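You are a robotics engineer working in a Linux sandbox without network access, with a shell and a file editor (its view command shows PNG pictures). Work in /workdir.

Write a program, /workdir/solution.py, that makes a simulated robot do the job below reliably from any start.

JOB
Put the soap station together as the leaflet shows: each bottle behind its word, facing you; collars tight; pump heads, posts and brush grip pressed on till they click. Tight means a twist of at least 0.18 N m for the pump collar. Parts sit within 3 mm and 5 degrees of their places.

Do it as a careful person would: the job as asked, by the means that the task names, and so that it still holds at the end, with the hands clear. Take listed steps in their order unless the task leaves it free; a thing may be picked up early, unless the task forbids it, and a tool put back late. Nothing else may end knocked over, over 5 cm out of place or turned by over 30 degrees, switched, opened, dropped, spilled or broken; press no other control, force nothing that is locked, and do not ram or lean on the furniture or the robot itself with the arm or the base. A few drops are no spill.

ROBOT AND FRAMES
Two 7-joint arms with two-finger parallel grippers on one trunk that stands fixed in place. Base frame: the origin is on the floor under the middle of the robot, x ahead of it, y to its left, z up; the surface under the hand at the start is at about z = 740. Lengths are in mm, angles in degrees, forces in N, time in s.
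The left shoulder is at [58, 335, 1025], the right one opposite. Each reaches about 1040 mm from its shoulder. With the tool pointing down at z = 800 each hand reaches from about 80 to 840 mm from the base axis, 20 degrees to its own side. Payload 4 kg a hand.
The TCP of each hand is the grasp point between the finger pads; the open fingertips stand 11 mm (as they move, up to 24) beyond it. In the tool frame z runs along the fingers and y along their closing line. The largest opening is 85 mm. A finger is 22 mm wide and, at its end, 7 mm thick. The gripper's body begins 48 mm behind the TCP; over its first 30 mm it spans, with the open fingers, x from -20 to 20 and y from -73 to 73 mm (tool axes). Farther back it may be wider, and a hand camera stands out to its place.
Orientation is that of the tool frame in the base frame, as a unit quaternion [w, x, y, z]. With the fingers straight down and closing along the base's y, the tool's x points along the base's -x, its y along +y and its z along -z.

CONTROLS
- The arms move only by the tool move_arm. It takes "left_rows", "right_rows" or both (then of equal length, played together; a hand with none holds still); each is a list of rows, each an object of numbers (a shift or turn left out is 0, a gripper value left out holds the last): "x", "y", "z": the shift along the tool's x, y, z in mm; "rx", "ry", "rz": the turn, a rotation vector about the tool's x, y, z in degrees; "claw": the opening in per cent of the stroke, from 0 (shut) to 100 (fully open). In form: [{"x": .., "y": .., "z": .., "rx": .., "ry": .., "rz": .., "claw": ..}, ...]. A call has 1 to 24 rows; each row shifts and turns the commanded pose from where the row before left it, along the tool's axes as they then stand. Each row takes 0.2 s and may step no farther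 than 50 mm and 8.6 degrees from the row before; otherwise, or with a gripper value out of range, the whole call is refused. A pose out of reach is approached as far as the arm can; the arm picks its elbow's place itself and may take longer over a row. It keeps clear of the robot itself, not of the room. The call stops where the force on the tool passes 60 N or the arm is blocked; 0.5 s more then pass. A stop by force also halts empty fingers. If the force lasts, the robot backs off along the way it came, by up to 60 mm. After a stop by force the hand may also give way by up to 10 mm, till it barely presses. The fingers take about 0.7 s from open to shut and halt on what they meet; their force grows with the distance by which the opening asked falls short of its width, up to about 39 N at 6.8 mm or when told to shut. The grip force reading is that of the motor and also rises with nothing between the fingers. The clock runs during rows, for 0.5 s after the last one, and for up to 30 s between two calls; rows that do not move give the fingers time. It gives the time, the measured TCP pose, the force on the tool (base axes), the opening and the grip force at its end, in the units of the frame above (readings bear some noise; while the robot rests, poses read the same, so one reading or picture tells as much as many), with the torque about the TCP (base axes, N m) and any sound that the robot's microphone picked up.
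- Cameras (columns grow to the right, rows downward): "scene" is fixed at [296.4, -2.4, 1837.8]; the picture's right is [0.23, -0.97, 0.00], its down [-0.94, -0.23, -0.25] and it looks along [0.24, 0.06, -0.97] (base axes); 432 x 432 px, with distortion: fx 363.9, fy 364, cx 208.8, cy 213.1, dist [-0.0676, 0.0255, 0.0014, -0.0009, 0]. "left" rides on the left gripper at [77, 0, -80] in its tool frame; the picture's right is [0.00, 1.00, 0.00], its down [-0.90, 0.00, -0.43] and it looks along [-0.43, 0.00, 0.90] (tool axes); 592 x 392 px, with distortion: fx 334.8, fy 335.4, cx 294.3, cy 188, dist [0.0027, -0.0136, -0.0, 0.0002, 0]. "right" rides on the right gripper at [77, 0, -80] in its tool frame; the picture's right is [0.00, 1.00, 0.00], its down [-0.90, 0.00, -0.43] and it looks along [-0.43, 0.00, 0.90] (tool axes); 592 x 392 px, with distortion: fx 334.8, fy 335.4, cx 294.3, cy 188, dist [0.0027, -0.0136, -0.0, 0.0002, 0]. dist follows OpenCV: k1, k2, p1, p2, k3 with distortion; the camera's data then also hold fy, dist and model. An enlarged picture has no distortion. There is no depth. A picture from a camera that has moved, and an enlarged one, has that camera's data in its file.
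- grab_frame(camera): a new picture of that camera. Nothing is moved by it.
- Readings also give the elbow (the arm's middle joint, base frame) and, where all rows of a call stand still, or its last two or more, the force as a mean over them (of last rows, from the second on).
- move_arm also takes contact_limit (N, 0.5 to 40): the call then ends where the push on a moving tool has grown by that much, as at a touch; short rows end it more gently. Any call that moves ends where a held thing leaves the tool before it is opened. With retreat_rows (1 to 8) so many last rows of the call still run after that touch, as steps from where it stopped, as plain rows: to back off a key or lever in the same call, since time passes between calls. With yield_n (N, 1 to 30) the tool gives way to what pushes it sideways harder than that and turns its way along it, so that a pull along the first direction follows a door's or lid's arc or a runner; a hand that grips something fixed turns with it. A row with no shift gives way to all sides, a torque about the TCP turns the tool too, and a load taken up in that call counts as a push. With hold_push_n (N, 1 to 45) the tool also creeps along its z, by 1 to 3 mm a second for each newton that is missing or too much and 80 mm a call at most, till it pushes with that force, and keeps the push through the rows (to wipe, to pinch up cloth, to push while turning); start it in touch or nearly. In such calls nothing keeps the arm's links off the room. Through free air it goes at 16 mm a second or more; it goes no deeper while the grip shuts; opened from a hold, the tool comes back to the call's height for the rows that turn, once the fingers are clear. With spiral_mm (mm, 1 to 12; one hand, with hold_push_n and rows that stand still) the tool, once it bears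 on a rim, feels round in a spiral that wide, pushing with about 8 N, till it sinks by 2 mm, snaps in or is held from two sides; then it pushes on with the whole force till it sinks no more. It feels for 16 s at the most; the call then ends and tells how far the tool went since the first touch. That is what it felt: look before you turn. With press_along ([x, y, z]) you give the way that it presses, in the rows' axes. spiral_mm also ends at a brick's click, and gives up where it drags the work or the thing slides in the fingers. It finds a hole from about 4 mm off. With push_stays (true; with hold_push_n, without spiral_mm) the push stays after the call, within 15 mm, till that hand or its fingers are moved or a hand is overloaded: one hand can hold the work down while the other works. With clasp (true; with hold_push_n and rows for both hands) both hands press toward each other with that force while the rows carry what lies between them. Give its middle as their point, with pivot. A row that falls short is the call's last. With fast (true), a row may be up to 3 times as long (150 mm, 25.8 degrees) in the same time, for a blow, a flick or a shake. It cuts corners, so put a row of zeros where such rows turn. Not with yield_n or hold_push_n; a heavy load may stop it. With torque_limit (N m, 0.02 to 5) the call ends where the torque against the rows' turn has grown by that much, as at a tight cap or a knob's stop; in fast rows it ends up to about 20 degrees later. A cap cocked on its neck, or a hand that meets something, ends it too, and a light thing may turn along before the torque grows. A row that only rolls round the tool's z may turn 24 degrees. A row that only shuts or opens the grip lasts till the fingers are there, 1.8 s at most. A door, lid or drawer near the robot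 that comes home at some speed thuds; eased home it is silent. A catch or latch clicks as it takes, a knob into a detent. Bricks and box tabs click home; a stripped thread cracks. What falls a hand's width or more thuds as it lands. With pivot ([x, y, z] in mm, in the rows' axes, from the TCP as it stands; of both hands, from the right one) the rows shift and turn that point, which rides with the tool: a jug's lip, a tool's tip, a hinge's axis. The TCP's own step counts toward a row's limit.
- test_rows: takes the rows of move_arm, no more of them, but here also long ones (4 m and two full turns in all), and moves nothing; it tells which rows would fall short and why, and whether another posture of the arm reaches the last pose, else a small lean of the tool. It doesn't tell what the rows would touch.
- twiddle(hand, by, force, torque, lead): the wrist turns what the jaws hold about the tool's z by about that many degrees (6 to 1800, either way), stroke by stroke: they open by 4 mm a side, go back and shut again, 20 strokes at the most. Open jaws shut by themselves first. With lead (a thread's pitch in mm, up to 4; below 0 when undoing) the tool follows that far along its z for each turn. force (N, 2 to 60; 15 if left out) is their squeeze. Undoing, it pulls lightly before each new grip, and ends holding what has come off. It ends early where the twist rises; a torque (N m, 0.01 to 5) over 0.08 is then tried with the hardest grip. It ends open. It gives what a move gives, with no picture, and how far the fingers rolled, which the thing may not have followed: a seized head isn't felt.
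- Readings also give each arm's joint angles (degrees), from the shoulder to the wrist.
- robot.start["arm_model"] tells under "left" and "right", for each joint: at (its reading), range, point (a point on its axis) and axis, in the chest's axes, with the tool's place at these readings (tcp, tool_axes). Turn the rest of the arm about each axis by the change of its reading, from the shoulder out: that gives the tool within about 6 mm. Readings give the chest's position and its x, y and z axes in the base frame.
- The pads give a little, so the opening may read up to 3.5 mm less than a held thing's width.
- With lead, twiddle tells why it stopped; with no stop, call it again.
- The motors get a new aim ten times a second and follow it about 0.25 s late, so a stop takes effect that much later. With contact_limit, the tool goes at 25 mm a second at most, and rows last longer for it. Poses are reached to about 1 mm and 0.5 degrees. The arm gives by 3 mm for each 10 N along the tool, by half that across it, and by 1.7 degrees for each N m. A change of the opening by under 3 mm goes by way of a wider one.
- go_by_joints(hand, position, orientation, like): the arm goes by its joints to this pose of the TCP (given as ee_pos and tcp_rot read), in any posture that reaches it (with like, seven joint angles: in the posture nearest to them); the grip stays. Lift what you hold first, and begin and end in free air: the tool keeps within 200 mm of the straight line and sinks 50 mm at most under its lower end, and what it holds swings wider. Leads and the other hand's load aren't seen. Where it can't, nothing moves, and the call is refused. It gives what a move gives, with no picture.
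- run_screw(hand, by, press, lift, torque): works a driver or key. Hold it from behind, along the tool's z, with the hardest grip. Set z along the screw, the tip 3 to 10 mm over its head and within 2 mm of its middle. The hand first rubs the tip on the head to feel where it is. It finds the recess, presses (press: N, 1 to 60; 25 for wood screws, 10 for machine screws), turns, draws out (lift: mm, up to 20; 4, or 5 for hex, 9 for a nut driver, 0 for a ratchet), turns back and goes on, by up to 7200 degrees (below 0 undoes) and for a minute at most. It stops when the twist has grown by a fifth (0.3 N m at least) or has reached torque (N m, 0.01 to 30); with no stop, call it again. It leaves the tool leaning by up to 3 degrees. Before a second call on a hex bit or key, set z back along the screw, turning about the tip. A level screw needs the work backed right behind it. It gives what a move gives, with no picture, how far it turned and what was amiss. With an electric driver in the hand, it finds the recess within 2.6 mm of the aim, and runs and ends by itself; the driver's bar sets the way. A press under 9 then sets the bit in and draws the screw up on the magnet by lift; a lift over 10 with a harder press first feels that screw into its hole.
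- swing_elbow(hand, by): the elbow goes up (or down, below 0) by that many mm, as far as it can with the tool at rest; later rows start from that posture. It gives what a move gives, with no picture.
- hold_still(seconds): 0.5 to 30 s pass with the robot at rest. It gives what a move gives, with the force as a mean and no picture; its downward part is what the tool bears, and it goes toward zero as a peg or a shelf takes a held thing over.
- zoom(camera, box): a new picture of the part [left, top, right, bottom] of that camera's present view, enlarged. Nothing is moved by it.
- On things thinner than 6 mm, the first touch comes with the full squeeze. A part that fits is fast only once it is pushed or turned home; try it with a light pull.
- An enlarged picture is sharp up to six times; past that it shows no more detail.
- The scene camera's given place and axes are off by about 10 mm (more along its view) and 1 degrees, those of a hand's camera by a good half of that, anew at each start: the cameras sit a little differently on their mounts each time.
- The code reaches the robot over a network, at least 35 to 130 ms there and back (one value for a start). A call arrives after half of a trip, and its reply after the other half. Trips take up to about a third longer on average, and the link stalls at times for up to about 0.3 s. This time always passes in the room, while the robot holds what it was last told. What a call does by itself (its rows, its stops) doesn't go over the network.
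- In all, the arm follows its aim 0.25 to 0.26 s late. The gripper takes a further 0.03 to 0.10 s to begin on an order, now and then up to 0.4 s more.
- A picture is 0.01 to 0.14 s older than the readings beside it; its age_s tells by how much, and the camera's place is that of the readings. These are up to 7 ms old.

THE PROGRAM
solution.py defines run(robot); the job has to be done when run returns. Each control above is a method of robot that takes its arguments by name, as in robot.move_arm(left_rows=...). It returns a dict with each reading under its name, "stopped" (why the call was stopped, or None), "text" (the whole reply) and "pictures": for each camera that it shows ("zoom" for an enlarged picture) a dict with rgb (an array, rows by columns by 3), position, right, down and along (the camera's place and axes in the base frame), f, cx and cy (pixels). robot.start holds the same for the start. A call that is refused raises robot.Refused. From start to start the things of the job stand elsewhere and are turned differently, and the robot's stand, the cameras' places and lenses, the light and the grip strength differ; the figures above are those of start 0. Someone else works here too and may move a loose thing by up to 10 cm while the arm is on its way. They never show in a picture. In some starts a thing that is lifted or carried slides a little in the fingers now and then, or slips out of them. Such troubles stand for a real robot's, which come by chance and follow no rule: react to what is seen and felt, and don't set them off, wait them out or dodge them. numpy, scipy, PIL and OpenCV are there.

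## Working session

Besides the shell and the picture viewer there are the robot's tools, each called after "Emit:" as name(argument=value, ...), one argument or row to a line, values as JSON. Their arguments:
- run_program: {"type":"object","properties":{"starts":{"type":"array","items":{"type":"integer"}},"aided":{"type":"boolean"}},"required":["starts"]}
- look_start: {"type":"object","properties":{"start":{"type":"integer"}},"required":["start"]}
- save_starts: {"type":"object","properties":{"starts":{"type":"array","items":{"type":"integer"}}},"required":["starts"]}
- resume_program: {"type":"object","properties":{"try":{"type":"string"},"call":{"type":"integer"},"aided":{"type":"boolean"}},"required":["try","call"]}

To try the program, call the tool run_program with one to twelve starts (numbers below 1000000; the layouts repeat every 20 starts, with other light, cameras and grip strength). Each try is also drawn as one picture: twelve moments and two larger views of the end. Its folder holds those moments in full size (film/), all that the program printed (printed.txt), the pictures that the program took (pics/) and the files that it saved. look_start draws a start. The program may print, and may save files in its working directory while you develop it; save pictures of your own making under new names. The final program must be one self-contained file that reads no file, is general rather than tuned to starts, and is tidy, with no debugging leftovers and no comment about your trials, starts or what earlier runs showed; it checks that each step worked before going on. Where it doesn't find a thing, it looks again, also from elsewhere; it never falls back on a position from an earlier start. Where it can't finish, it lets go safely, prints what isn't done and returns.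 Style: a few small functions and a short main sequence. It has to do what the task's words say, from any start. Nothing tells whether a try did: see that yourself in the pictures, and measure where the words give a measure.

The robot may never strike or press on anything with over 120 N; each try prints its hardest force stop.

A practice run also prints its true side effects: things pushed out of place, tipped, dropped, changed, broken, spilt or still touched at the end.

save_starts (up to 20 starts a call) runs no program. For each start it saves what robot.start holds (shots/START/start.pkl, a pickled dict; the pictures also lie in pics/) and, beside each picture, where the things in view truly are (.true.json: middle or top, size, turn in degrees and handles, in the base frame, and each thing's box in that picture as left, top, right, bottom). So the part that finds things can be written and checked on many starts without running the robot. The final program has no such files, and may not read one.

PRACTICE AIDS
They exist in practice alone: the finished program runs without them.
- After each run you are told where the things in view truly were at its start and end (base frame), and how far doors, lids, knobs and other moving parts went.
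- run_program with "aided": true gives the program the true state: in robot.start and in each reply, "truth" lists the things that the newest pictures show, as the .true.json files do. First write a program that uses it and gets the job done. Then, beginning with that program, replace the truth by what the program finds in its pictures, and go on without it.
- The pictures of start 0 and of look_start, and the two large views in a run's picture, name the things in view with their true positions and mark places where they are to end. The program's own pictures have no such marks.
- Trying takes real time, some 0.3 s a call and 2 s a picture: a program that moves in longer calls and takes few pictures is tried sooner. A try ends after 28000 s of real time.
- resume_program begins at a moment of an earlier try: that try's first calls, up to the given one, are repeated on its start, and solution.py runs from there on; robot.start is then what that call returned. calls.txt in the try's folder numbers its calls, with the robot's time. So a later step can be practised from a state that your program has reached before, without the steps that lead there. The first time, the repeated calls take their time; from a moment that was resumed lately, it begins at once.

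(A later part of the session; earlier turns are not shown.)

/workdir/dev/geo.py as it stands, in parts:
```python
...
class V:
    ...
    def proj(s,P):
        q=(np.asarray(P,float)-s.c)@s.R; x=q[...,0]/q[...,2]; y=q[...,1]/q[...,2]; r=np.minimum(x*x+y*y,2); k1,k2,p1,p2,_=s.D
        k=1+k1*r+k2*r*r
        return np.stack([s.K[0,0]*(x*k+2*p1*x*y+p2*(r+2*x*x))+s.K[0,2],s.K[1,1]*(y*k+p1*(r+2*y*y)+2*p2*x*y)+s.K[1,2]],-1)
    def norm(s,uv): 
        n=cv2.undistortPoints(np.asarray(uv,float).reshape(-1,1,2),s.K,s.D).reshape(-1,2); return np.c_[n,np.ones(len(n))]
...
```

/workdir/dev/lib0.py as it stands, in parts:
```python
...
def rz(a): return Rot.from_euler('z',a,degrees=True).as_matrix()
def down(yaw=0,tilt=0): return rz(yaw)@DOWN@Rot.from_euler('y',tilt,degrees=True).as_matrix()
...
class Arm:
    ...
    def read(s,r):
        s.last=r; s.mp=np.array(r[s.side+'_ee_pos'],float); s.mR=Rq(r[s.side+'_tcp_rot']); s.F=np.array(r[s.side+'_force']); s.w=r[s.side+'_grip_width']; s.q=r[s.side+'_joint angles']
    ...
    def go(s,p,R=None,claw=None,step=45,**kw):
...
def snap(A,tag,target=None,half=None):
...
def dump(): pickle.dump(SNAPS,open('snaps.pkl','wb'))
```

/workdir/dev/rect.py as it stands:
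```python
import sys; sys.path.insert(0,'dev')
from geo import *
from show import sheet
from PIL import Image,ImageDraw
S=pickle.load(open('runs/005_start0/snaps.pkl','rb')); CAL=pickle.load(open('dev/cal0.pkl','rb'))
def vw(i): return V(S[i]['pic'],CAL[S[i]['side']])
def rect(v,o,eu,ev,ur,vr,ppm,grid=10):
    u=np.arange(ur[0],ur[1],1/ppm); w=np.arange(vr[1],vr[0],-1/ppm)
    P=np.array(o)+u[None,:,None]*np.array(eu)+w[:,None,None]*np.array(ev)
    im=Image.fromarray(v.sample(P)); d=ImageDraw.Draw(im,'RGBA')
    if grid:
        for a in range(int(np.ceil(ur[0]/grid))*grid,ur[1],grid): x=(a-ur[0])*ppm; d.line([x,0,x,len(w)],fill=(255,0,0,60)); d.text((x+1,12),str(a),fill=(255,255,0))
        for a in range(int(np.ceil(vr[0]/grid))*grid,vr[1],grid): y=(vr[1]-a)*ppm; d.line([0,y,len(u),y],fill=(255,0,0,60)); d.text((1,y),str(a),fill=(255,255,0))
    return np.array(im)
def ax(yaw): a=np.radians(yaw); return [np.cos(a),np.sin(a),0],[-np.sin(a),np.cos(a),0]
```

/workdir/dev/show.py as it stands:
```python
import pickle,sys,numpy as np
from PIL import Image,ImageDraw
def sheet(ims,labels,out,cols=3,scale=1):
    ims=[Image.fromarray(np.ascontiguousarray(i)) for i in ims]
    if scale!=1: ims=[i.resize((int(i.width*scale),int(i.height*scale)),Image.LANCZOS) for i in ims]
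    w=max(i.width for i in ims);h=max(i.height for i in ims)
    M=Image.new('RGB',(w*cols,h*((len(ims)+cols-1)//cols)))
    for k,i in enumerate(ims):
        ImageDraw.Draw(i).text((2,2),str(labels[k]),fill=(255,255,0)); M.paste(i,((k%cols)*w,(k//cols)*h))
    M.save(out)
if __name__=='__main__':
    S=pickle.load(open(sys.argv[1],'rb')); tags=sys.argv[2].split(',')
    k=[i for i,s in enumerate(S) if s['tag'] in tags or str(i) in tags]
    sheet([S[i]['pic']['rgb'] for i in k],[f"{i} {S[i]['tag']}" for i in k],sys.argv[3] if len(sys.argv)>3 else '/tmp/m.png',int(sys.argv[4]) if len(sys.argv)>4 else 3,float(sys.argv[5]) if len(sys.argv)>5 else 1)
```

Emit:
run_program(
  starts=[0],
)

```text
start 0: the program ran to its end; ended at 23 s after 10 calls; force stops 0; side effects: none; picture: runs/006_start0/film.png
truly, at the start (base frame, mm): soap station base middle [623.0, 30.0, 764.0], turned -90.0 degrees; white soap bottle middle [574.0, 335.0, 795.0], turned 15.0 degrees; pump insert middle [680.0, 325.0, 810.0], turned 97.0 degrees; teal soap bottle middle [463.0, 220.0, 795.0], turned -170.0 degrees; pump insert middle [687.0, 265.0, 810.0], turned 97.0 degrees; sponge divider middle [601.0, -188.0, 783.0], turned -94.0 degrees; sponge grate middle [510.0, -423.0, 754.0], turned -113.0 degrees; brush head middle [408.0, 51.0, 762.0], turned 24.0 degrees; cloth rail middle [413.0, -363.0, 746.0], turned 82.0 degrees; pump collar middle [639.0, 431.0, 749.0], turned -13.0 degrees; pump head middle [429.0, -166.0, 749.0], turned 79.0 degrees; rail post middle [597.0, -248.0, 811.0], turned 86.0 degrees; pump collar middle [573.0, 223.0, 749.0], turned 167.0 degrees; pump head middle [426.0, 346.0, 749.0], turned -5.0 degrees; rail post middle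 [593.0, -301.0, 811.0], turned 86.0 degrees; brush grip middle [736.0, 63.0, 756.0], turned 121.0 degrees
truly, at the end (base frame, mm): soap station base middle [623.0, 30.0, 764.0], turned -90.0 degrees; white soap bottle middle [574.0, 335.0, 795.0], turned 15.0 degrees; pump insert middle [680.0, 325.0, 810.0], turned 97.0 degrees; teal soap bottle middle [463.0, 220.0, 795.0], turned -170.0 degrees; pump insert middle [687.0, 265.0, 810.0], turned 97.0 degrees; sponge divider middle [601.0, -188.0, 783.0], turned -94.0 degrees; sponge grate middle [510.0, -423.0, 754.0], turned -113.0 degrees; brush head middle [408.0, 51.0, 762.0], turned 24.0 degrees; cloth rail middle [413.0, -363.0, 746.0], turned 82.0 degrees; pump collar middle [639.0, 431.0, 749.0], turned -13.0 degrees; pump head middle [429.0, -166.0, 749.0], turned 79.0 degrees; rail post middle [597.0, -248.0, 811.0], turned 86.0 degrees; pump collar middle [573.0, 223.0, 749.0], turned 167.0 degrees; pump head middle [426.0, 346.0, 749.0], turned -5.0 degrees; rail post middle [593.0, -301.0, 811.0], turned 86.0 degrees; brush grip middle [736.0, 63.0, 756.0], turned 121.0 degrees
left hand would fall short: row 1 (row 1: joint 6, 7 at its end (1 is at the shoulder); short by 2.0 mm and 103.0 degrees; another posture of the arm reaches the last pose) ['stopped', 'text', 'left hand would fall short', 'pictures']
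left hand would fall short: row 1 (row 1: joint 4 at its end (1 is at the shoulder); short by 215.0 mm and 0.0 degrees; no clear posture reaches the last pose from here)
every row is in reach
-50 t: 7.7 | left_ee_pos: [550.2, 149.9, 950.3] | left_joint angles: [-12.3, 50.9, -69.5, 77.2, 47.1, 82.7, 175.2] | left joints allow a turn about the tool's z of: [10.0, -360.0]
-100 t: 9.3 | left_ee_pos: [548.2, 149.8, 949.4] | left_joint angles: [-9.7, 79.4, -116.2, 78.1, 84.3, 117.4, 175.1] | left hand out of reach, approached as far as the arm can: row 3 (row 3: joint 6, 7 at its end (1 is at the shoulder); short by 2.0 mm and 4.0 degrees) | left joints allow a turn about the tool's z of: [0.0, -360.0]
-150 t: 10.1 | left_ee_pos: [546.7, 149.4, 949.4] | left_joint angles: [-9.6, 79.3, -116.1, 78.2, 84.2, 117.5, 175.5] | left hand out of reach, approached as far as the arm can: row 1 (row 1: joint 6, 7 at its end (1 is at the shoulder); short by 1.0 mm and 7.0 degrees) | left joints allow a turn about the tool's z of: [0.0, -360.0]
t: 14.5 | left_ee_pos: [546.8, 149.0, 949.2] | left_joint angles: [-13.9, 55.6, -78.5, 78.2, 54.3, 87.3, 38.0] | left joints allow a turn about the tool's z of: [150.0, -300.0]
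t: 22.6 | left_ee_pos: [550.1, 149.5, 950.2] | left_joint angles: [11.4, 34.3, -14.9, 78.2, 8.9, 68.7, -106.8]
['stopped', 'text', 't', 'left_ee_pos', 'left_tcp_rot', 'left_force', 'left_ft_torque', 'left_grip_width', 'left_grip_force', 'left_joint angles', 'left_elbow', 'right_ee_pos', 'right_tcp_rot', 'right_force', 'right_ft_torque', 'right_grip_width', 'right_grip_force', 'right_joint angles', 'right_elbow', 'chest position', 'chest axes', 'pictures']
```

```bash
cd /workdir; d=$(ls -d runs/* | tail -1); head -c 1500 $d/printed.txt
```

```text
left hand would fall short: row 1 (row 1: joint 6, 7 at its end (1 is at the shoulder); short by 2.0 mm and 103.0 degrees; another posture of the arm reaches the last pose) ['stopped', 'text', 'left hand would fall short', 'pictures']
left hand would fall short: row 1 (row 1: joint 4 at its end (1 is at the shoulder); short by 215.0 mm and 0.0 degrees; no clear posture reaches the last pose from here)
every row is in reach
-50 t: 7.7 | left_ee_pos: [550.2, 149.9, 950.3] | left_joint angles: [-12.3, 50.9, -69.5, 77.2, 47.1, 82.7, 175.2] | left joints allow a turn about the tool's z of: [10.0, -360.0]
-100 t: 9.3 | left_ee_pos: [548.2, 149.8, 949.4] | left_joint angles: [-9.7, 79.4, -116.2, 78.1, 84.3, 117.4, 175.1] | left hand out of reach, approached as far as the arm can: row 3 (row 3: joint 6, 7 at its end (1 is at the shoulder); short by 2.0 mm and 4.0 degrees) | left joints allow a turn about the tool's z of: [0.0, -360.0]
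-150 t: 10.1 | left_ee_pos: [546.7, 149.4, 949.4] | left_joint angles: [-9.6, 79.3, -116.1, 78.2, 84.2, 117.5, 175.5] | left hand out of reach, approached as far as the arm can: row 1 (row 1: joint 6, 7 at its end (1 is at the shoulder); short by 1.0 mm and 7.0 degrees) | left joints allow a turn about the tool's z of: [0.0, -360.0]
t: 14.5 | left_ee_pos: [546.8, 149.0, 949.2] | left_joint angles: [-13.9, 55.6, -78.5, 78.2, 54.3, 87.3, 38.0] | left joints allow a turn about the tool's z of: [150.0, -300.0]
t: 22.6 | left_ee_pos: [550.1, 149.5, 950.2] | 
```

```bash
cd /workdir; cat > dev/edge.py <<'E'
import sys; sys.path.insert(0,'dev')
from rect import *
def circ(r,z,n=48,c=(0,0)):
    a=np.arange(n)*2*np.pi/n; return np.c_[c[0]+r*np.cos(a),c[1]+r*np.sin(a),np.full(n,z)],np.c_[-np.sin(a),np.cos(a),np.zeros(n)]
def seg(a,b,step=3):
    a=np.array(a,float);b=np.array(b,float);L=np.linalg.norm(b-a);n=max(2,int(L/step)); t=(np.arange(n)+.5)/n
    return a+t[:,None]*(b-a),np.tile((b-a)/L,(n,1))
def cat(L): return np.vstack([l[0] for l in L]),np.vstack([l[1] for l in L])
def search(v,P,T,reach):
    if not hasattr(v,'lab'): v.lab=cv2.GaussianBlur(v.rgb.astype(np.float32),(0,0),0.8)
    uv=v.proj(P); t=v.proj(P+T*.3)-uv; n=np.c_[t[:,1],-t[:,0]]; n/=np.linalg.norm(n,axis=1)[:,None]
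    s=np.arange(-reach-1,reach+1.01,.5); q=(uv[:,None]+n[:,None]*s[None,:,None]).astype(np.float32)
    pr=cv2.remap(v.lab,q[...,0],q[...,1],cv2.INTER_CUBIC); g=np.linalg.norm(pr[:,2:]-pr[:,:-2],axis=2); s=s[1:-1]
    k=np.argmax((g*np.exp(-.5*(s/reach)**2))[:,1:-1],1)+1; i=np.arange(len(P)); a,b,c=g[i,k-1],g[i,k],g[i,k+1]
    ok=(b>=a)&(b>=c)&(b>2.5)&(q[...,0].min(1)>1)&(q[...,0].max(1)<590)&(q[...,1].min(1)>1)&(q[...,1].max(1)<390)
    d=s[k]+.25*(a-c)/np.minimum(a+c-2*b,-1e-6)
    return uv+n*d[:,None],n,ok
def fit(views,model,x0,reaches=(12,6,3,3),draw=None):
    x=np.array(x0,float)
    for r in reaches:
        obs=[search(v,*model(x,v),r) for v in views]
        def res(x): return np.concatenate([(((v.proj(model(x,v)[0])-o[0])*o[1]).sum(1))[o[2]] for v,o in zip(views,obs)]+[(x-x0)*.01])
        x=least_squares(res,x,loss='cauchy',f_scale=r/5).x
    return x,np.median(abs(res(x)))
def overlay(v,P):
    im=v.rgb.copy()
    for p in v.proj(P): cv2.circle(im,(int(p[0]*16),int(p[1]*16)),8,(255,0,0),-1,cv2.LINE_AA,4)
    return im
E
python3 - <<'E'
import sys; sys.path.insert(0,'dev')
from edge import *
def side(i,c,ur,vr,ppm):
    v=vw(i); d=np.array([c[0]-v.c[0],c[1]-v.c[1],0]); d/=np.linalg.norm(d)
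    return rect(v,[c[0],c[1],740],[d[1],-d[0],0],[0,0,1],ur,vr,ppm,10)
def cfit(name,ids,x0,**k):
    x,m=fit([vw(i) for i in ids],lambda x,v:circ(x[3],x[2],c=x[:2]),np.array(x0,float),**k); print(name,x-[0,0,740,0],round(m,2))
cfit('collar top',[47,49],[573,223,758,15.5],reaches=(20,8,4))
cfit('collar hole',[47,49],[573,223,758,7.4],reaches=(20,8,4))
cfit('teal neck out',[31,33,35,37],[463,220,850,12.5])
cfit('teal neck in',[31,33,35,37],[463,220,850,9.5],reaches=(5,3,3))
cfit('white neck out',[21,23,25,27,29],[574,335,850,12.5])
cfit('white neck in',[21,23,25,27,29],[574,335,850,9.5],reaches=(5,3,3))
cfit('bhead',[57,59,61],[408,51,772,25])
cfit('bpeg',[57,59,61],[408,51,784,4.7],reaches=(8,4,3))
cfit('ring out',[1,5,9,17],[610,136,752,30])
cfit('ring in',[1,5,9,17],[610,136,752,27],reaches=(5,3,3))
cfit('flange',[39,41,43],[680,325,838,12.5])
cfit('stem',[39,41,43],[680,325,870,3.5])
cfit('post sh',[73,75,77,81,83],[597,-248,858,7.5])
cfit('post tip',[73,75,77,81,83],[597,-248,870,3.3],reaches=(6,3,3))
cfit('peg1',[1,5,9,13],[675,168,788,3.3],reaches=(6,3,3))
cfit('peg2',[1,2,3,5,6,7,10,11],[675,27,788,3.3],reaches=(6,3,3))
ims=[side(31,(463,220),(-40,40),(-40,130),4.5),side(39,(680,325),(-40,40),(70,140),5),side(73,(597,-248),(-30,30),(0,140),5),side(65,(736,63),(-30,30),(-20,55),6),side(57,(408,51),(-30,30),(-25,60),6),side(51,(426,361),(-50,20),(-15,35),5.5)]
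W=[np.pad(i,((0,765-i.shape[0]),(0,0),(0,0))) for i in (ims[0],np.vstack([ims[1],np.pad(ims[5],((0,0),(0,15),(0,0)))]),ims[2],ims[3],ims[4])]
Image.fromarray(np.hstack(W)).save('/tmp/m.png')
E
```

```text
collar top [573.26 222.36  18.78  16.06] 0.27
collar hole [573.33 222.35  18.76   7.74] 0.42
teal neck out [462.69 220.72 110.26  10.69] 0.61
teal neck in [462.85 218.67 109.53   9.37] 0.27
white neck out [573.34 333.56 111.61  11.49] 0.4
white neck in [574.08 333.62 109.57   9.37] 0.35
bhead [407.32  49.86  33.49  24.85] 0.31
bpeg [407.27  49.85  43.68   5.05] 0.25
ring out [609.52 133.96  20.32  29.22] 0.29
ring in [609.46 135.57  14.56  28.09] 0.83
flange [679.01 323.54  98.75  12.45] 0.36
stem [678.98 323.32 130.85   3.4 ] 0.32
post sh [ 597.29 -247.29  117.13    7.37] 0.32
post tip [ 596.92 -247.46  130.08    3.56] 0.6
peg1 [674.38 166.95  47.93   3.65] 0.45
peg2 [674.34  27.15  47.88   3.68] 0.31
```

View /tmp/m.png

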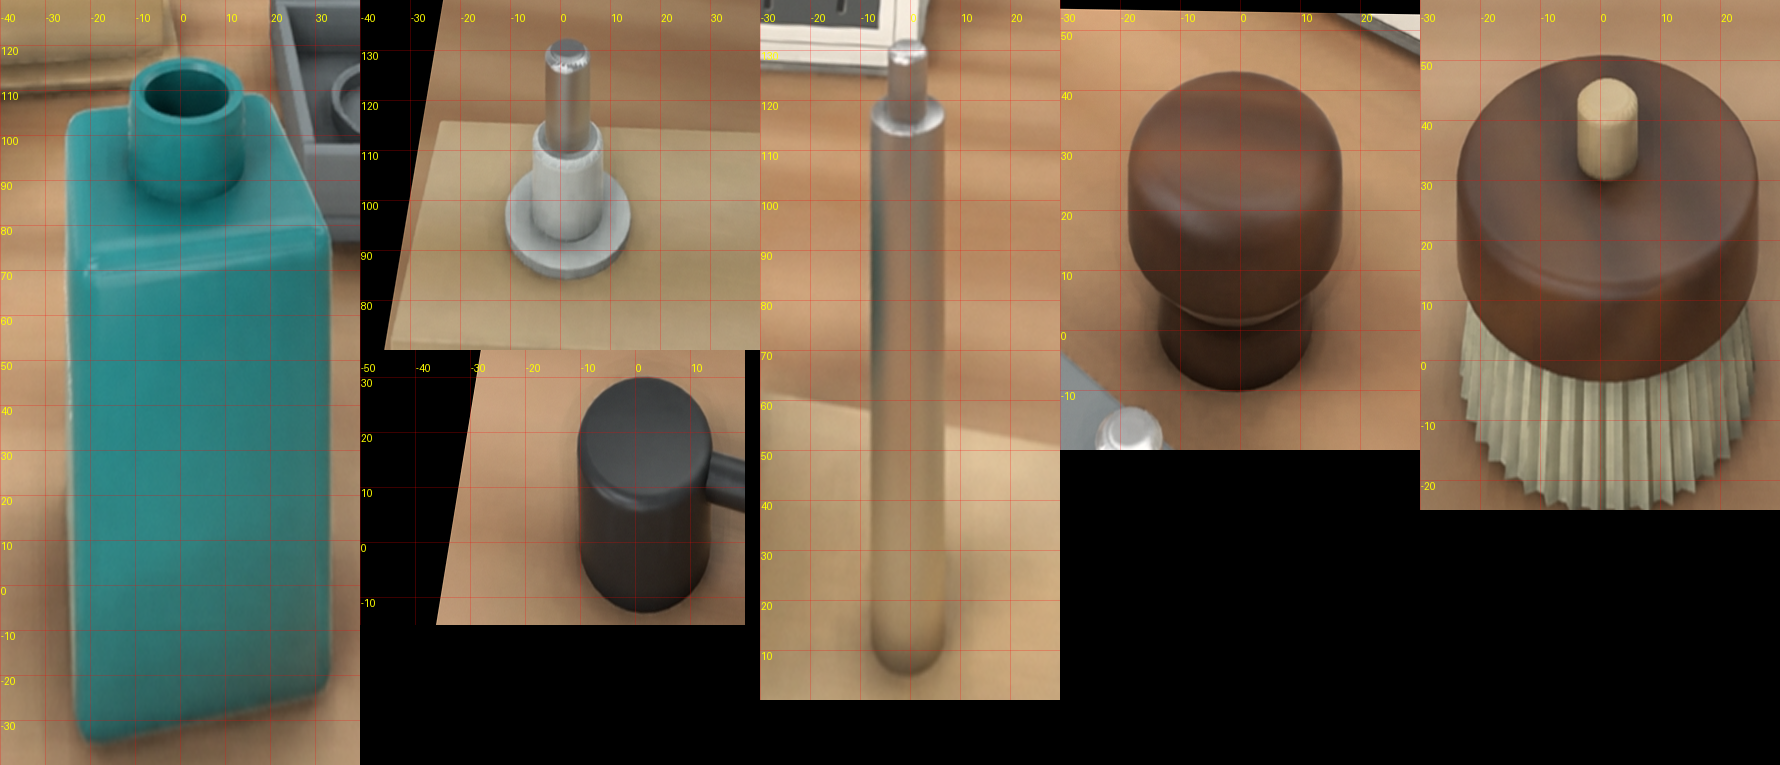

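```bash
cd /workdir; cat > dev/basefit.py <<'E'
import sys; sys.path.insert(0,'dev')
from edge import *
names='H uL uR vF vB uTL uTR vTF vTB p1a p1b p2a p2b vPF vPB vS ru rv rz ro pu1 pu2 pv pz ra rb rc rd rvf rvb'.split()
g0=np.array([34,-152,152,-65,65,-148,21,-60.5,34.5,26,80.5,92,146.5,-40.5,14,39,-105,-13,20,29.2,-138,2,52,48,-67.5,-63.5,-56,-52,-52.5,26])
def bm(g):
    d=dict(zip(names,g)); globals().update(d)
    L=[seg([uL,vF,H],[uR,vF,H]),seg([uL,vB,H],[uR,vB,H]),seg([uL,vF,H],[uL,vB,H]),seg([uR,vF,H],[uR,vB,H]),
     seg([uTL,vTF,H],[uTL,vTB,H]),seg([uTR,vTF,H],[uTR,vTB,H]),seg([uTL,vTF,H],[uTR,vTF,H]),seg([uTL,vTB,H],[uTR,vTB,H])]
    for a,b in((p1a,p1b),(p2a,p2b)): L+=[seg([a,vPF,H],[b,vPF,H]),seg([a,vPB,H],[b,vPB,H]),seg([a,vPF,H],[a,vPB,H]),seg([b,vPF,H],[b,vPB,H])]
    L+=[circ(ro,rz,c=(ru,rv)),circ(3.65,pz,24,(pu1,pv)),circ(3.65,pz,24,(pu2,pv))]
    return L
import edge
_seg=seg
def seg(a,b):
    a=np.array(a,float);b=np.array(b,float);t=(np.arange(24)+.5)/24*.9+.05
    return a+t[:,None]*(b-a),np.tile((b-a)/np.linalg.norm(b-a),(24,1))
ids=list(range(20)); Vs=[vw(i) for i in ids]
Rb=Rot.from_euler('z',-90,degrees=True).as_matrix()
def world(g): P,T=cat(bm(g)); return P@Rb.T+[622.5,29,740],T@Rb.T
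g=g0.copy().astype(float); C=np.tile(CAL['left'],(5,1))
for reach in(8,4,3,3):
    obs=[search(v.set(C[i//4]),*world(g),reach*(1 if i%4 else .5)) for i,v in zip(ids,Vs)]
    def res(x):
        P=world(x[:len(g0)])[0]; c=x[len(g0):].reshape(5,6)
        return np.concatenate([(((v.set(c[i//4]).proj(P)-o[0])*o[1]).sum(1))[o[2]] for i,v,o in zip(ids,Vs,obs)]+[(c-CAL['left']).ravel()*np.tile([.3,.3,.3,2,2,2],5),(x[1:5]-g0[1:5])*30,(x[:len(g0)]-g0)*.01,[(x[23]-48)*30]])
    x=least_squares(res,np.r_[g,C.ravel()],loss='cauchy',f_scale=reach/5,max_nfev=15).x; g=x[:len(g0)];C=x[len(g0):].reshape(5,6)
print({n:round(float(a),2) for n,a in zip(names,g)}); print(C, np.median(abs(res(x))))
for k in range(5):
    v=Vs[4*k].set(C[k]); s=S[4*k]; P=np.array([622.5,29,774.]); q=(P-v.c)@v.R; v0=V(s['pic'],C.mean(0)); print('cam err',v0.c+v0.R@q-P,'  cam-tcp in tool',s['mR'].T@(v0.c0-s['mp']))
pickle.dump(C,open('dev/C.pkl','wb'))
eu,ev=ax(-90)
o=[622.5,29,740+g[0]]
sheet([np.hstack([rect(Vs[2],o,eu,ev,(-80,-40),(-70,45),7,5),rect(Vs[1],o,eu,ev,(-80,-40),(-70,45),7,5),rect(Vs[5],o,eu,ev,(-80,-40),(-70,45),7,5),rect(Vs[5],[622.5+34.3,29,740],eu,[0,0,1],(-90,-30),(-40,75),7,5),rect(Vs[7],[622.5+14,29,740],eu,[0,0,1],(20,80),(-40,75),7,5)])],['']*1,'/tmp/m.png',1)
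E
time python3 dev/basefit.py
```

```text
{'H': 34.56, 'uL': -152.0, 'uR': 152.0, 'vF': -65.0, 'vB': 64.78, 'uTL': -147.58, 'uTR': 20.22, 'vTF': -60.22, 'vTB': 34.25, 'p1a': 24.84, 'p1b': 79.32, 'p2a': 90.98, 'p2b': 145.48, 'vPF': -40.19, 'vPB': 14.17, 'vS': 39.0, 'ru': -105.19, 'rv': -12.97, 'rz': 20.92, 'ro': 29.28, 'pu1': -138.22, 'pu2': 1.9, 'pv': 52.08, 'pz': 48.0, 'ra': -67.5, 'rb': -63.5, 'rc': -56.0, 'rd': -52.0, 'rvf': -52.5, 'rvb': 26.0}
[[-2.15  2.95  6.31 -0.14  0.02  0.21]
 [-2.14  3.54  6.12 -0.08  0.03  0.27]
 [-3.15  3.21  6.6  -0.14  0.16  0.29]
 [-1.84  2.47  6.2  -0.22 -0.05  0.12]
 [-2.34  3.34  6.65 -0.04  0.03  0.14]] 0.18745172786624922
cam err [ 0.04 -0.09 -0.09]   cam-tcp in tool [ 77.33  -1.   -80.38]
cam err [ 0.   -0.14 -0.31]   cam-tcp in tool [ 76.65  -0.93 -80.2 ]
cam err [-0.01  0.32  0.11]   cam-tcp in tool [ 76.41  -0.12 -80.26]
cam err [ 0.11  0.16 -0.11]   cam-tcp in tool [ 77.23  -0.77 -80.62]
cam err [-0.06 -0.13  0.32]   cam-tcp in tool [ 76.61   0.69 -80.56]
real	0m10.082s
user	0m13.194s
sys	0m0.415s
```

View /tmp/m.png

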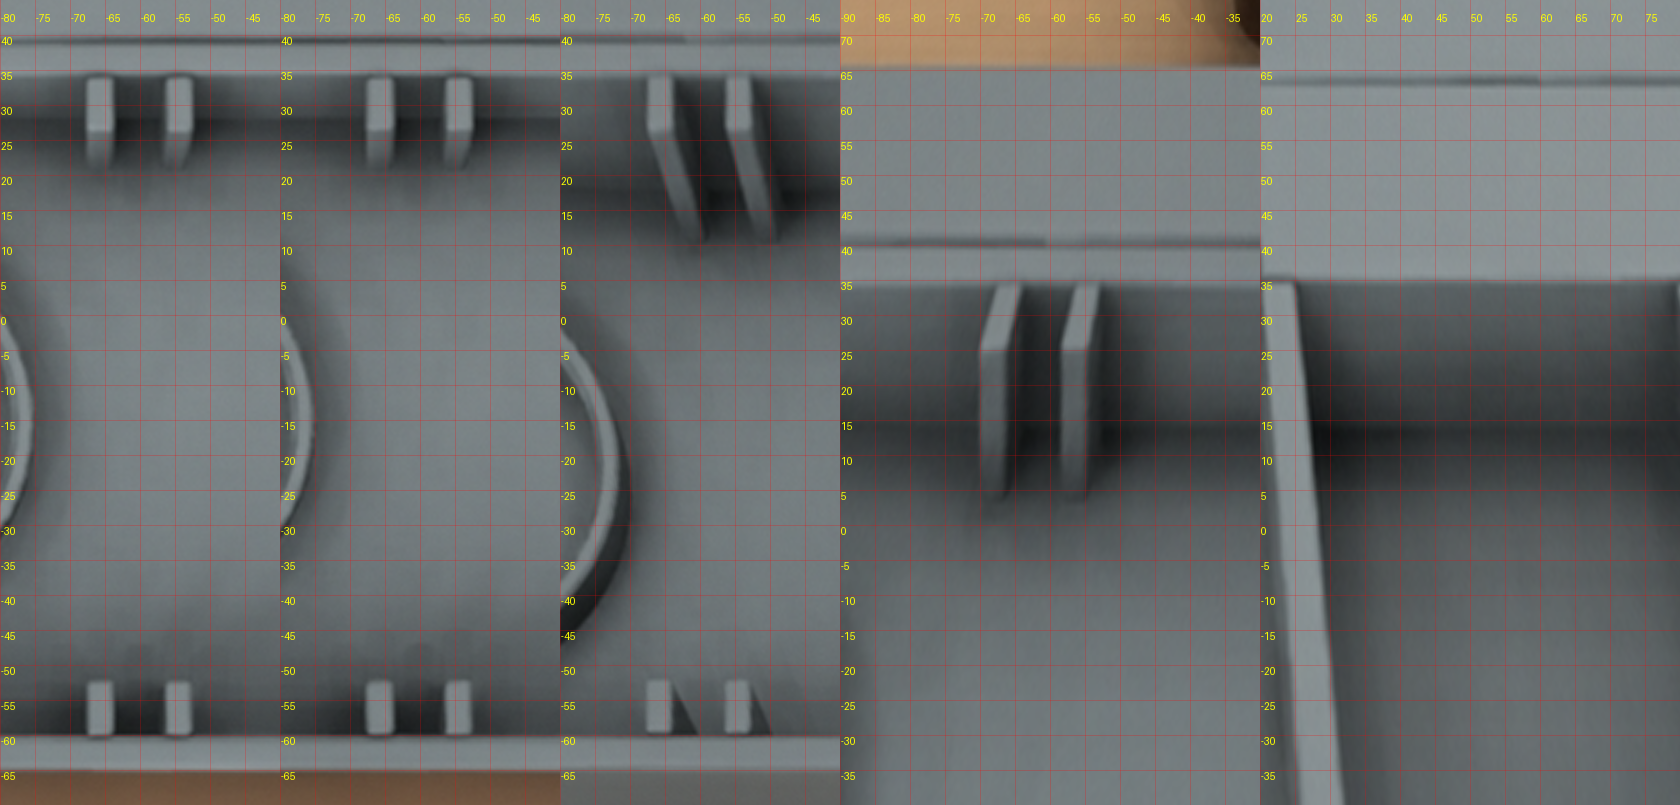

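```bash
cd /workdir; python3 - <<'E'
import sys; sys.path.insert(0,'dev')
from edge import *
for side in('left','right'):
    W=[s for s in S if s['tag']=='wide' and s['side']==side]
    A=np.vstack([np.c_[s['mR'],np.eye(3)] for s in W]); b=np.concatenate([s['pic']['position']-s['mp'] for s in W])
    x=np.linalg.lstsq(A,b,rcond=None)[0]; r=(b-A@x).reshape(-1,3); print(side,x,r.std(0))
    E=np.array([np.degrees(Rot.from_matrix(s['mR'].T@V(s['pic']).R0@np.array([[0,1,0],[-1,0,0],[0,0,1]])).as_rotvec()) for s in W]); print(E.mean(0),E.std(0))
    for s,e in list(zip(W,r))[:30:3]: print('  ',s['mp'],e+x[3:])
E
cat > dev/e4.py <<'E'
def T(r,name,k=0): return [t for t in r['truth'] if name in t['name']][k]
def info(A,tag): 
    r=A.last; s=A.side
    extra=[l for l in r['text'].split('\n') if not l.startswith(('t:','right_','left_','chest','left joints','right joints'))]
    print(tag,A.mp,'F',A.F,'T',r[s+'_ft_torque'],'w',A.w,r[s+'_grip_force'],extra)
def run(robot):
    L=Arm(robot,'left'); Rr=Arm(robot,'right')
    b=T(robot.start,'base'); Rb=rz(b['yaw']); c=np.r_[b['centre'][:2],740]
    Rr.go([350,-450,1050])
    g=c+Rb@[22.5,-2,0]
    y=b['yaw']+90-180
    L.go([g[0],g[1],900],down(y+20),claw=35); L.go([g[0],g[1],900],down(y))
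    L.go([g[0],g[1],780]); L.read(robot.hold_still(seconds=1)); info(L,'pre')
    L.go(L.p,claw=0); info(L,'shut'); snap(L,'a')
    L.go([g[0],g[1],800],step=10); L.read(robot.hold_still(seconds=1)); info(L,'lift'); snap(L,'a')
    L.go([g[0],g[1],920],step=20); L.read(robot.hold_still(seconds=1)); info(L,'lift')
    g2=c+rz(-90)@[22.5,-2,0]
    L.go([c[0],c[1],920],down(y+90));L.go([g2[0],g2[1],920],down(y+179)); L.read(robot.hold_still(seconds=1)); info(L,'turned'); snap(L,'a')
    L.go([g2[0],g2[1],795]);
    L.go([g2[0],g2[1],775],contact_limit=5); info(L,'down')
    L.go(L.p,claw=35); L.go(L.p+[0,0,200]); snap(L,'a')
    dump()
E
cat dev/lib0.py dev/e4.py > solution.py
```

```text
left [ 76.98  -0.08 -79.77   0.2   -0.81   0.71] [0.15 0.2  0.19]
[  0.07 -25.43   0.03] [0.07 0.07 0.05]
   [603.5  98.3 991.6] [-0.15 -0.92  0.68]
   [579.3 -20.2 978.8] [ 0.38 -0.63  0.85]
   [547.7 404.3 940.5] [ 0.12 -0.79  0.4 ]
   [498.3 271.8 925.9] [ 0.33 -0.69  0.7 ]
   [481.4 219.9 957.4] [ 0.36 -0.89  0.59]
   [629.1 337.4 973.7] [ 0.15 -0.78  0.99]
   [527.4 299.1 912.7] [ 0.01 -0.58  0.91]
   [385.5 418.6 911.1] [ 0.23 -0.83  1.3 ]
   [379.5 127.9 911.3] [ 0.15 -1.13  0.57]
right [ 76.97  -0.14 -79.76   0.64   0.76   0.9 ] [0.17 0.13 0.13]
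[ -0.01 -25.4    0.08] [0.05 0.05 0.05]
   [608.1  61.6 907.4] [0.79 0.87 0.87]
   [ 396.3 -255.   911.6] [0.44 0.74 1.  ]
   [ 552.  -329.2  948.6] [0.87 0.57 0.74]
   [ 565.6 -247.6  922.3] [0.65 0.5  1.02]
   [ 444.1 -474.5  908.3] [0.55 0.86 0.98]
   [ 369.6 -437.3  909.4] [0.62 0.97 1.19]
```

Emit:
run_program(
  starts=[4],
  aided=true,
)

```text
start 4: the program ran to its end; ended at 30 s after 21 calls; force stops 0; side effects: none; picture: runs/007_start4/film.png
truly, at the start (base frame, mm): soap station base middle [532.0, -63.0, 764.0], turned 91.0 degrees; white soap bottle middle [446.0, 358.0, 795.0], turned -51.0 degrees; pump insert middle [521.0, 208.0, 810.0], turned 88.0 degrees; teal soap bottle middle [418.0, 156.0, 795.0], turned -10.0 degrees; pump insert middle [518.0, 148.0, 810.0], turned 88.0 degrees; sponge divider middle [599.0, -302.0, 783.0], turned -83.0 degrees; sponge grate middle [544.0, -569.0, 754.0], turned 120.0 degrees; brush head middle [364.0, -226.0, 762.0], turned 153.0 degrees; cloth rail middle [308.0, -383.0, 746.0], turned -85.0 degrees; pump collar middle [314.0, 10.0, 749.0], turned 49.0 degrees; pump head middle [362.0, -72.0, 749.0], turned -95.0 degrees; rail post middle [607.0, -361.0, 811.0], turned 97.0 degrees; pump collar middle [310.0, 352.0, 749.0], turned 42.0 degrees; pump head middle [389.0, 37.0, 749.0], turned 61.0 degrees; rail post middle [613.0, -414.0, 811.0], turned 97.0 degrees; brush grip middle [378.0, -350.0, 756.0], turned 74.0 degrees
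truly, at the end (base frame, mm): soap station base middle [535.0, -64.0, 764.0], turned -90.0 degrees; white soap bottle middle [446.0, 358.0, 795.0], turned -51.0 degrees; pump insert middle [521.0, 208.0, 810.0], turned 88.0 degrees; teal soap bottle middle [418.0, 156.0, 795.0], turned -10.0 degrees; pump insert middle [518.0, 148.0, 810.0], turned 88.0 degrees; sponge divider middle [599.0, -302.0, 783.0], turned -83.0 degrees; sponge grate middle [544.0, -569.0, 754.0], turned 120.0 degrees; brush head middle [364.0, -226.0, 762.0], turned 153.0 degrees; cloth rail middle [308.0, -383.0, 746.0], turned -85.0 degrees; pump collar middle [314.0, 10.0, 749.0], turned 49.0 degrees; pump head middle [362.0, -72.0, 749.0], turned -95.0 degrees; rail post middle [607.0, -361.0, 811.0], turned 97.0 degrees; pump head middle [389.0, 37.0, 749.0], turned 61.0 degrees; rail post middle [613.0, -414.0, 811.0], turned 97.0 degrees; brush grip middle [378.0, -350.0, 756.0], turned 74.0 degrees; soap station leaflet middle [807.0, -138.0, 873.0], turned -89.0 degrees
pre [536.1 -42.  780.3] F [ 0.   0.7 -0.3] T [0.04, -0.01, 0.01] w 29.6 0.0 []
shut [536.1 -41.1 780.2] F [0.3 2.4 0.7] T [0.09, 0.07, -0.03] w 4.8 34.1 []
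lift [534.7 -40.  799.5] F [ 0.2  0.5 -9.3] T [0.06, -0.1, 0.01] w 4.8 33.8 []
lift [534.4 -40.9 922.1] F [ 0.6  0.2 -9.3] T [0.07, -0.08, 0.0] w 4.8 34.2 []
turned [530.4 -85.7 921.2] F [ 0.4  0.6 -8.7] T [-0.1, 0.09, 0.01] w 4.8 33.7 []
STOP stopped in row 1 (left hand): the force on the tool changed by as much as was asked; the commanded pose now lies on the row's line, as far along as the tool got
down [531.3 -85.9 797.7] F [0.5 0.2 0.5] T [-0.03, 0.03, -0.01] w 0.1 28.9 ["stopped in row 1 (left hand): the force on the tool changed by as much as was asked; the commanded pose now lies on the row's line, as far along as the tool got"]
```

```bash
cd /workdir; cat runs/007_start4/calls.txt | tail -12; python3 dev/show.py runs/007_start4/snaps.pkl a /tmp/m.png 2 1
```

```text
10 11.6 s grab_frame
11 14.2 s move_arm
12 15.7 s hold_still
13 18.9 s move_arm
14 22.1 s move_arm
15 23.6 s hold_still
16 23.7 s grab_frame
17 25.1 s move_arm
18 26.1 s move_arm
19 28.0 s move_arm
20 29.6 s move_arm
21 29.6 s grab_frame
```

View /tmp/m.png

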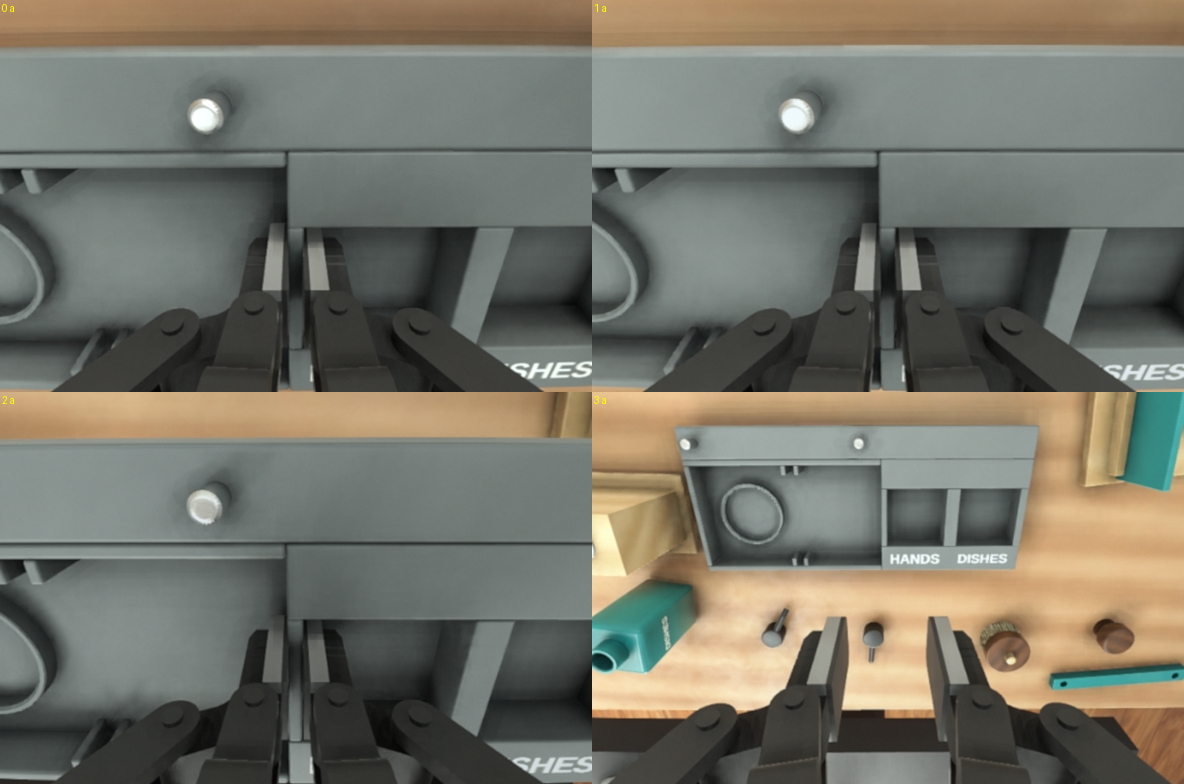

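```bash
cd /workdir
cat > dev/lib1.py <<'E'
import numpy as np, time, pickle
from scipy.spatial.transform import Rotation as Rot
np.set_printoptions(precision=1,suppress=True,linewidth=160)
LOG=open('log.txt','w')
def log(*a): print(*a,file=LOG,flush=True)
def pose(p=(0,0,0),yaw=0,R=None):
    T=np.eye(4); T[:3,:3]=Rot.from_euler('z',yaw,degrees=True).as_matrix() if R is None else R; T[:3,3]=p; return T
inv=np.linalg.inv
def tool(p,yaw,tilt=0): return pose(p,yaw)@pose(R=np.diag([-1.,1,-1])@Rot.from_euler('y',tilt,degrees=True).as_matrix())
def up(T,h): return pose((0,0,h))@T
MOUNT=pose((77,0,-79.8),R=Rot.from_euler('y',-25.42,degrees=True).as_matrix()@np.array([[0,-1,0],[1,0,0],[0,0,1]]))
def tip(w): return 24-57*(1-np.cos(np.arcsin(w/114-.087)))
SN=[]
class Arm:
    def __init__(s,robot,side,yaw=0):
        s.r=robot;s.side=side;s.bias=np.zeros(3);s.read(robot.start);s.fix(robot.start['pictures'][side]);s.yaw=0
    def fix(s,c):
        T=pose(c['position'],R=np.array([c['right'],c['down'],c['along']]).T)@inv(MOUNT); d=T[:3,3]-s.T[:3,3]; s.bias+=d; s.T[:3,3]+=d
    def read(s,r):
        q=r[s.side+'_tcp_rot']; s.last=r
        s.T=pose(np.array(r[s.side+'_ee_pos'])+s.bias,R=Rot.from_quat([*q[1:],q[0]]).as_matrix()); s.F=np.array(r[s.side+'_force']); s.w=r[s.side+'_grip_width']
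    def info(s,tag):
        r=s.last; extra=[l for l in r['text'].split('\n') if not l.startswith(('t:','right_','left_','chest','left joints','right joints'))]
        log(f"{r['t']:.0f} {tag}",s.T[:3,3],'F',s.F,'T',r[s.side+'_ft_torque'],'w',s.w,r[s.side+'_grip_force'],extra or '')
    def rows(s,rows,**kw):
        for i in range(0,len(rows),24):
            r=s.r.move_arm(**{s.side+'_rows':rows[i:i+24]},**kw); s.read(r)
            if r['stopped']: break
        return r
    def go(s,G,turn=None,claw=None,step=40,**kw):
        T=s.T; D=G[:3,:3]@T[:3,:3].T
        if turn is None: turn=np.degrees(np.arctan2(D[1,0],D[0,0]))
        rest=Rot.from_matrix(T[:3,:3].T@pose(yaw=-turn)[:3,:3]@G[:3,:3]).as_rotvec(); d=G[:3,3]-T[:3,3]
        n=int(max(1,np.ceil(1.2*max(np.linalg.norm(d)/step,(abs(turn)+np.degrees(np.linalg.norm(rest)))/7))))
        v=np.minimum(np.minimum(np.arange(n)+1,n-np.arange(n)),2.); t=np.cumsum(v)/v.sum(); rows=[];P=T
        for a in t:
            Q=pose(T[:3,3]+a*d,R=pose(yaw=a*turn)[:3,:3]@T[:3,:3]@Rot.from_rotvec(a*rest).as_matrix()); E=inv(P)@Q; P=Q
            rows.append(dict(zip(('x','y','z','rx','ry','rz'),map(float,[*E[:3,3],*np.degrees(Rot.from_matrix(E[:3,:3]).as_rotvec())]))))
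        if claw is not None: rows[0]['claw']=float(claw/.85)
        r=s.rows(rows,**kw)
        if not kw and np.linalg.norm(s.T[:3,3]-G[:3,3])>4: s.info('SHORT')
        return r
    def at(s,p,yaw,tilt=0,**kw):
        now=np.degrees(np.arctan2(-s.T[0,1],s.T[1,1])); now=s.yaw+(now-s.yaw+180)%360-180
        r=s.go(tool(p,yaw,tilt),yaw-now,**kw); s.yaw=yaw; return r
    def settle(s,G):
        for k in range(3):
            e=G[:3,3]-s.T[:3,3]
            if np.linalg.norm(e[:2])<.3: break
            s.go(G); log('   settle',e,G[:3,3]-s.T[:3,3])
    def claw(s,w): return s.rows([{'claw':float(w/.85)}])
    def snap(s,tag):
        g=s.r.grab_frame(camera=s.side); c=g['pictures'][s.side]; s.fix(c); SN.append(dict(tag=tag,side=s.side,pic=c,T=s.T.copy(),w=s.w,truth=g.get('truth'))); pickle.dump(SN,open('snaps.pkl','wb')); return g
E
cat > dev/e5.py <<'E'
def run(robot):
    L=Arm(robot,'left'); R=Arm(robot,'right')
    B=pose((622.5,29,740),-90)
    def b(u,v,z): return (B@[u,v,z,1])[:3]
    def carry(A,tag,p,yaw,tipz,w,q,yaw2,depth,tilt=0,push=10,high=960,spiral=4):
        ax=lambda y: tool((0,0,0),y,tilt)[:3,2]
        g=np.array(p,float)+[0,0,tipz]-ax(yaw)*(tip(w)-(8 if tilt else 0)); g2=np.array(q,float)+[0,0,tipz]-ax(yaw2)*(tip(w)-(8 if tilt else 0))
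        if tilt: g[2]+=8; g2[2]+=8
        A.at([*g[:2],high],yaw,tilt,claw=w+16); A.snap(tag); A.at(g+[0,0,30],yaw,tilt); A.settle(tool(g+[0,0,30],yaw,tilt)); A.at(g,yaw,tilt,step=8,contact_limit=8); A.info(tag+' at')
        A.claw(0); A.info('shut'); A.snap(tag); A.at([*g[:2],high],yaw,tilt,step=25); A.info('lifted'); A.snap(tag)
        A.at([*g2[:2],high],yaw2,tilt,step=30); A.at(g2+[0,0,depth+6],yaw2,tilt,step=25); A.snap(tag); A.settle(tool(g2+[0,0,depth+6],yaw2,tilt)); A.info('above'); log('  expect',g2)
        A.at(g2-[0,0,4],yaw2,tilt,step=8,contact_limit=4); A.info('touch')
        pa=[float(x) for x in A.T[:3,:3].T@[0,0,-1]]
        if A.T[2,3]>g2[2]+2 and spiral:
            A.rows([{}]*2,hold_push_n=push,spiral_mm=spiral,press_along=pa); A.info('spiral')
        elif push>10:
            A.rows([{}]*10,hold_push_n=push,press_along=pa); A.info('push')
        A.snap(tag)
    def leave(A,w,high=960):
        A.claw(w); A.info('open'); G=A.T.copy(); G[2,3]=high; A.go(G); g=A.snap('left')
        log('   truth',[(t['name'],t['centre'],t['yaw'],t['tilt']) for t in g['truth'] if abs(t['centre'][0]-623)<66 and abs(t['centre'][1]-30)<150])
    L.at([400,400,1000],0)
    carry(R,'grate',(510,-423,740),-23,9,26,b(-16.15,-13,13.5),0,22); leave(R,40)
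    carry(R,'div',(601,-188,752),-4,38,6,b(-60,-13,13.5),0,22); leave(R,20)
    R.at([400,-400,1000],0)
    carry(L,'brush',(407.5,50.5,740),60,17,50,b(-105.2,-13,13.5),90,8); leave(L,60)
    carry(L,'grip',(736,63,740),0,10,36,b(-105.2,-13,13.5+33),0,12,tilt=-15,push=25,high=900); leave(L,50)
    carry(L,'white',(574,334,740),105+40,96,24,b(52.1,-13,13.5),40,22,high=990); leave(L,40)
    carry(L,'teal',(463,219.5,740),280-0,96,24,b(118.2,-13,13.5),0,22,high=990,tilt=-15); leave(L,40)
    carry(L,'insert',(679.6,324.5,836),0,4,14,b(52.1,-13,123.5),0,86,high=990,tilt=-15); leave(L,30,1000)
    carry(L,'collar',(573,223,740),30,2.5,33,b(52.1,-13,123.5-13),30,48,spiral=0); 
    r=robot.twiddle(hand='left',by=1080,lead=3,torque=0.25); L.read(r); L.info('twiddle'); leave(L,50)
    carry(L,'head',(426,360.6,740),85,2.5,25,b(52.1,-13,123.5+34-14),180,15,push=25); leave(L,40)
    L.at([400,400,1000],0)
    carry(R,'post',(597,-247.6,752),0,65,15,b(1.9,52,34.5),0,14,tilt=-20,push=25,high=1000); leave(R,30,1000)
    carry(R,'post',(593,-301,752),0,65,15,b(-138.1,52,34.5),0,14,tilt=-30,push=25,high=1000); leave(R,30,1000)
E
cat dev/lib1.py dev/e5.py > solution.py
```

```text
(no output)
```

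Emit:
run_program(
  starts=[0],
  aided=true,
)

```text
start 0: the program ran to its end; ended at 384 s after 238 calls; force stops 0; side effects: none; picture: runs/008_start0/film.png
truly, at the start (base frame, mm): soap station base middle [623.0, 30.0, 764.0], turned -90.0 degrees; white soap bottle middle [574.0, 335.0, 795.0], turned 15.0 degrees; pump insert middle [680.0, 325.0, 810.0], turned 97.0 degrees; teal soap bottle middle [463.0, 220.0, 795.0], turned -170.0 degrees; pump insert middle [687.0, 265.0, 810.0], turned 97.0 degrees; sponge divider middle [601.0, -188.0, 783.0], turned -94.0 degrees; sponge grate middle [510.0, -423.0, 754.0], turned -113.0 degrees; brush head middle [408.0, 51.0, 762.0], turned 24.0 degrees; cloth rail middle [413.0, -363.0, 746.0], turned 82.0 degrees; pump collar middle [639.0, 431.0, 749.0], turned -13.0 degrees; pump head middle [429.0, -166.0, 749.0], turned 79.0 degrees; rail post middle [597.0, -248.0, 811.0], turned 86.0 degrees; pump collar middle [573.0, 223.0, 749.0], turned 167.0 degrees; pump head middle [426.0, 346.0, 749.0], turned -5.0 degrees; rail post middle [593.0, -301.0, 811.0], turned 86.0 degrees; brush grip middle [736.0, 63.0, 756.0], turned 121.0 degrees
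truly, at the end (base frame, mm): soap station base middle [623.0, 30.0, 764.0], turned -90.0 degrees; white soap bottle middle [611.0, -21.0, 807.0], turned -91.0 degrees; pump insert middle [610.0, -22.0, 836.0], turned 96.0 degrees; teal soap bottle middle [611.0, -88.0, 807.0], turned -90.0 degrees; pump insert middle [687.0, 265.0, 810.0], turned 97.0 degrees; sponge divider middle [611.0, 91.0, 783.0], turned -90.0 degrees; sponge grate middle [611.0, 45.0, 766.0], turned -90.0 degrees; brush head middle [453.0, 100.0, 762.0], turned 24.0 degrees; cloth rail middle [413.0, -363.0, 746.0], turned 82.0 degrees; pump collar middle [639.0, 431.0, 749.0], turned -13.0 degrees; pump head middle [429.0, -166.0, 749.0], turned 79.0 degrees; rail post middle [675.0, 28.0, 833.0], turned 86.0 degrees; pump collar middle [611.0, -21.0, 858.0], turned 153.0 degrees; pump head middle [625.0, -22.0, 893.0], turned 88.0 degrees; rail post middle [675.0, 168.0, 833.0], turned 86.0 degrees; brush grip middle [611.0, 130.0, 768.0], turned 125.0 degrees
```

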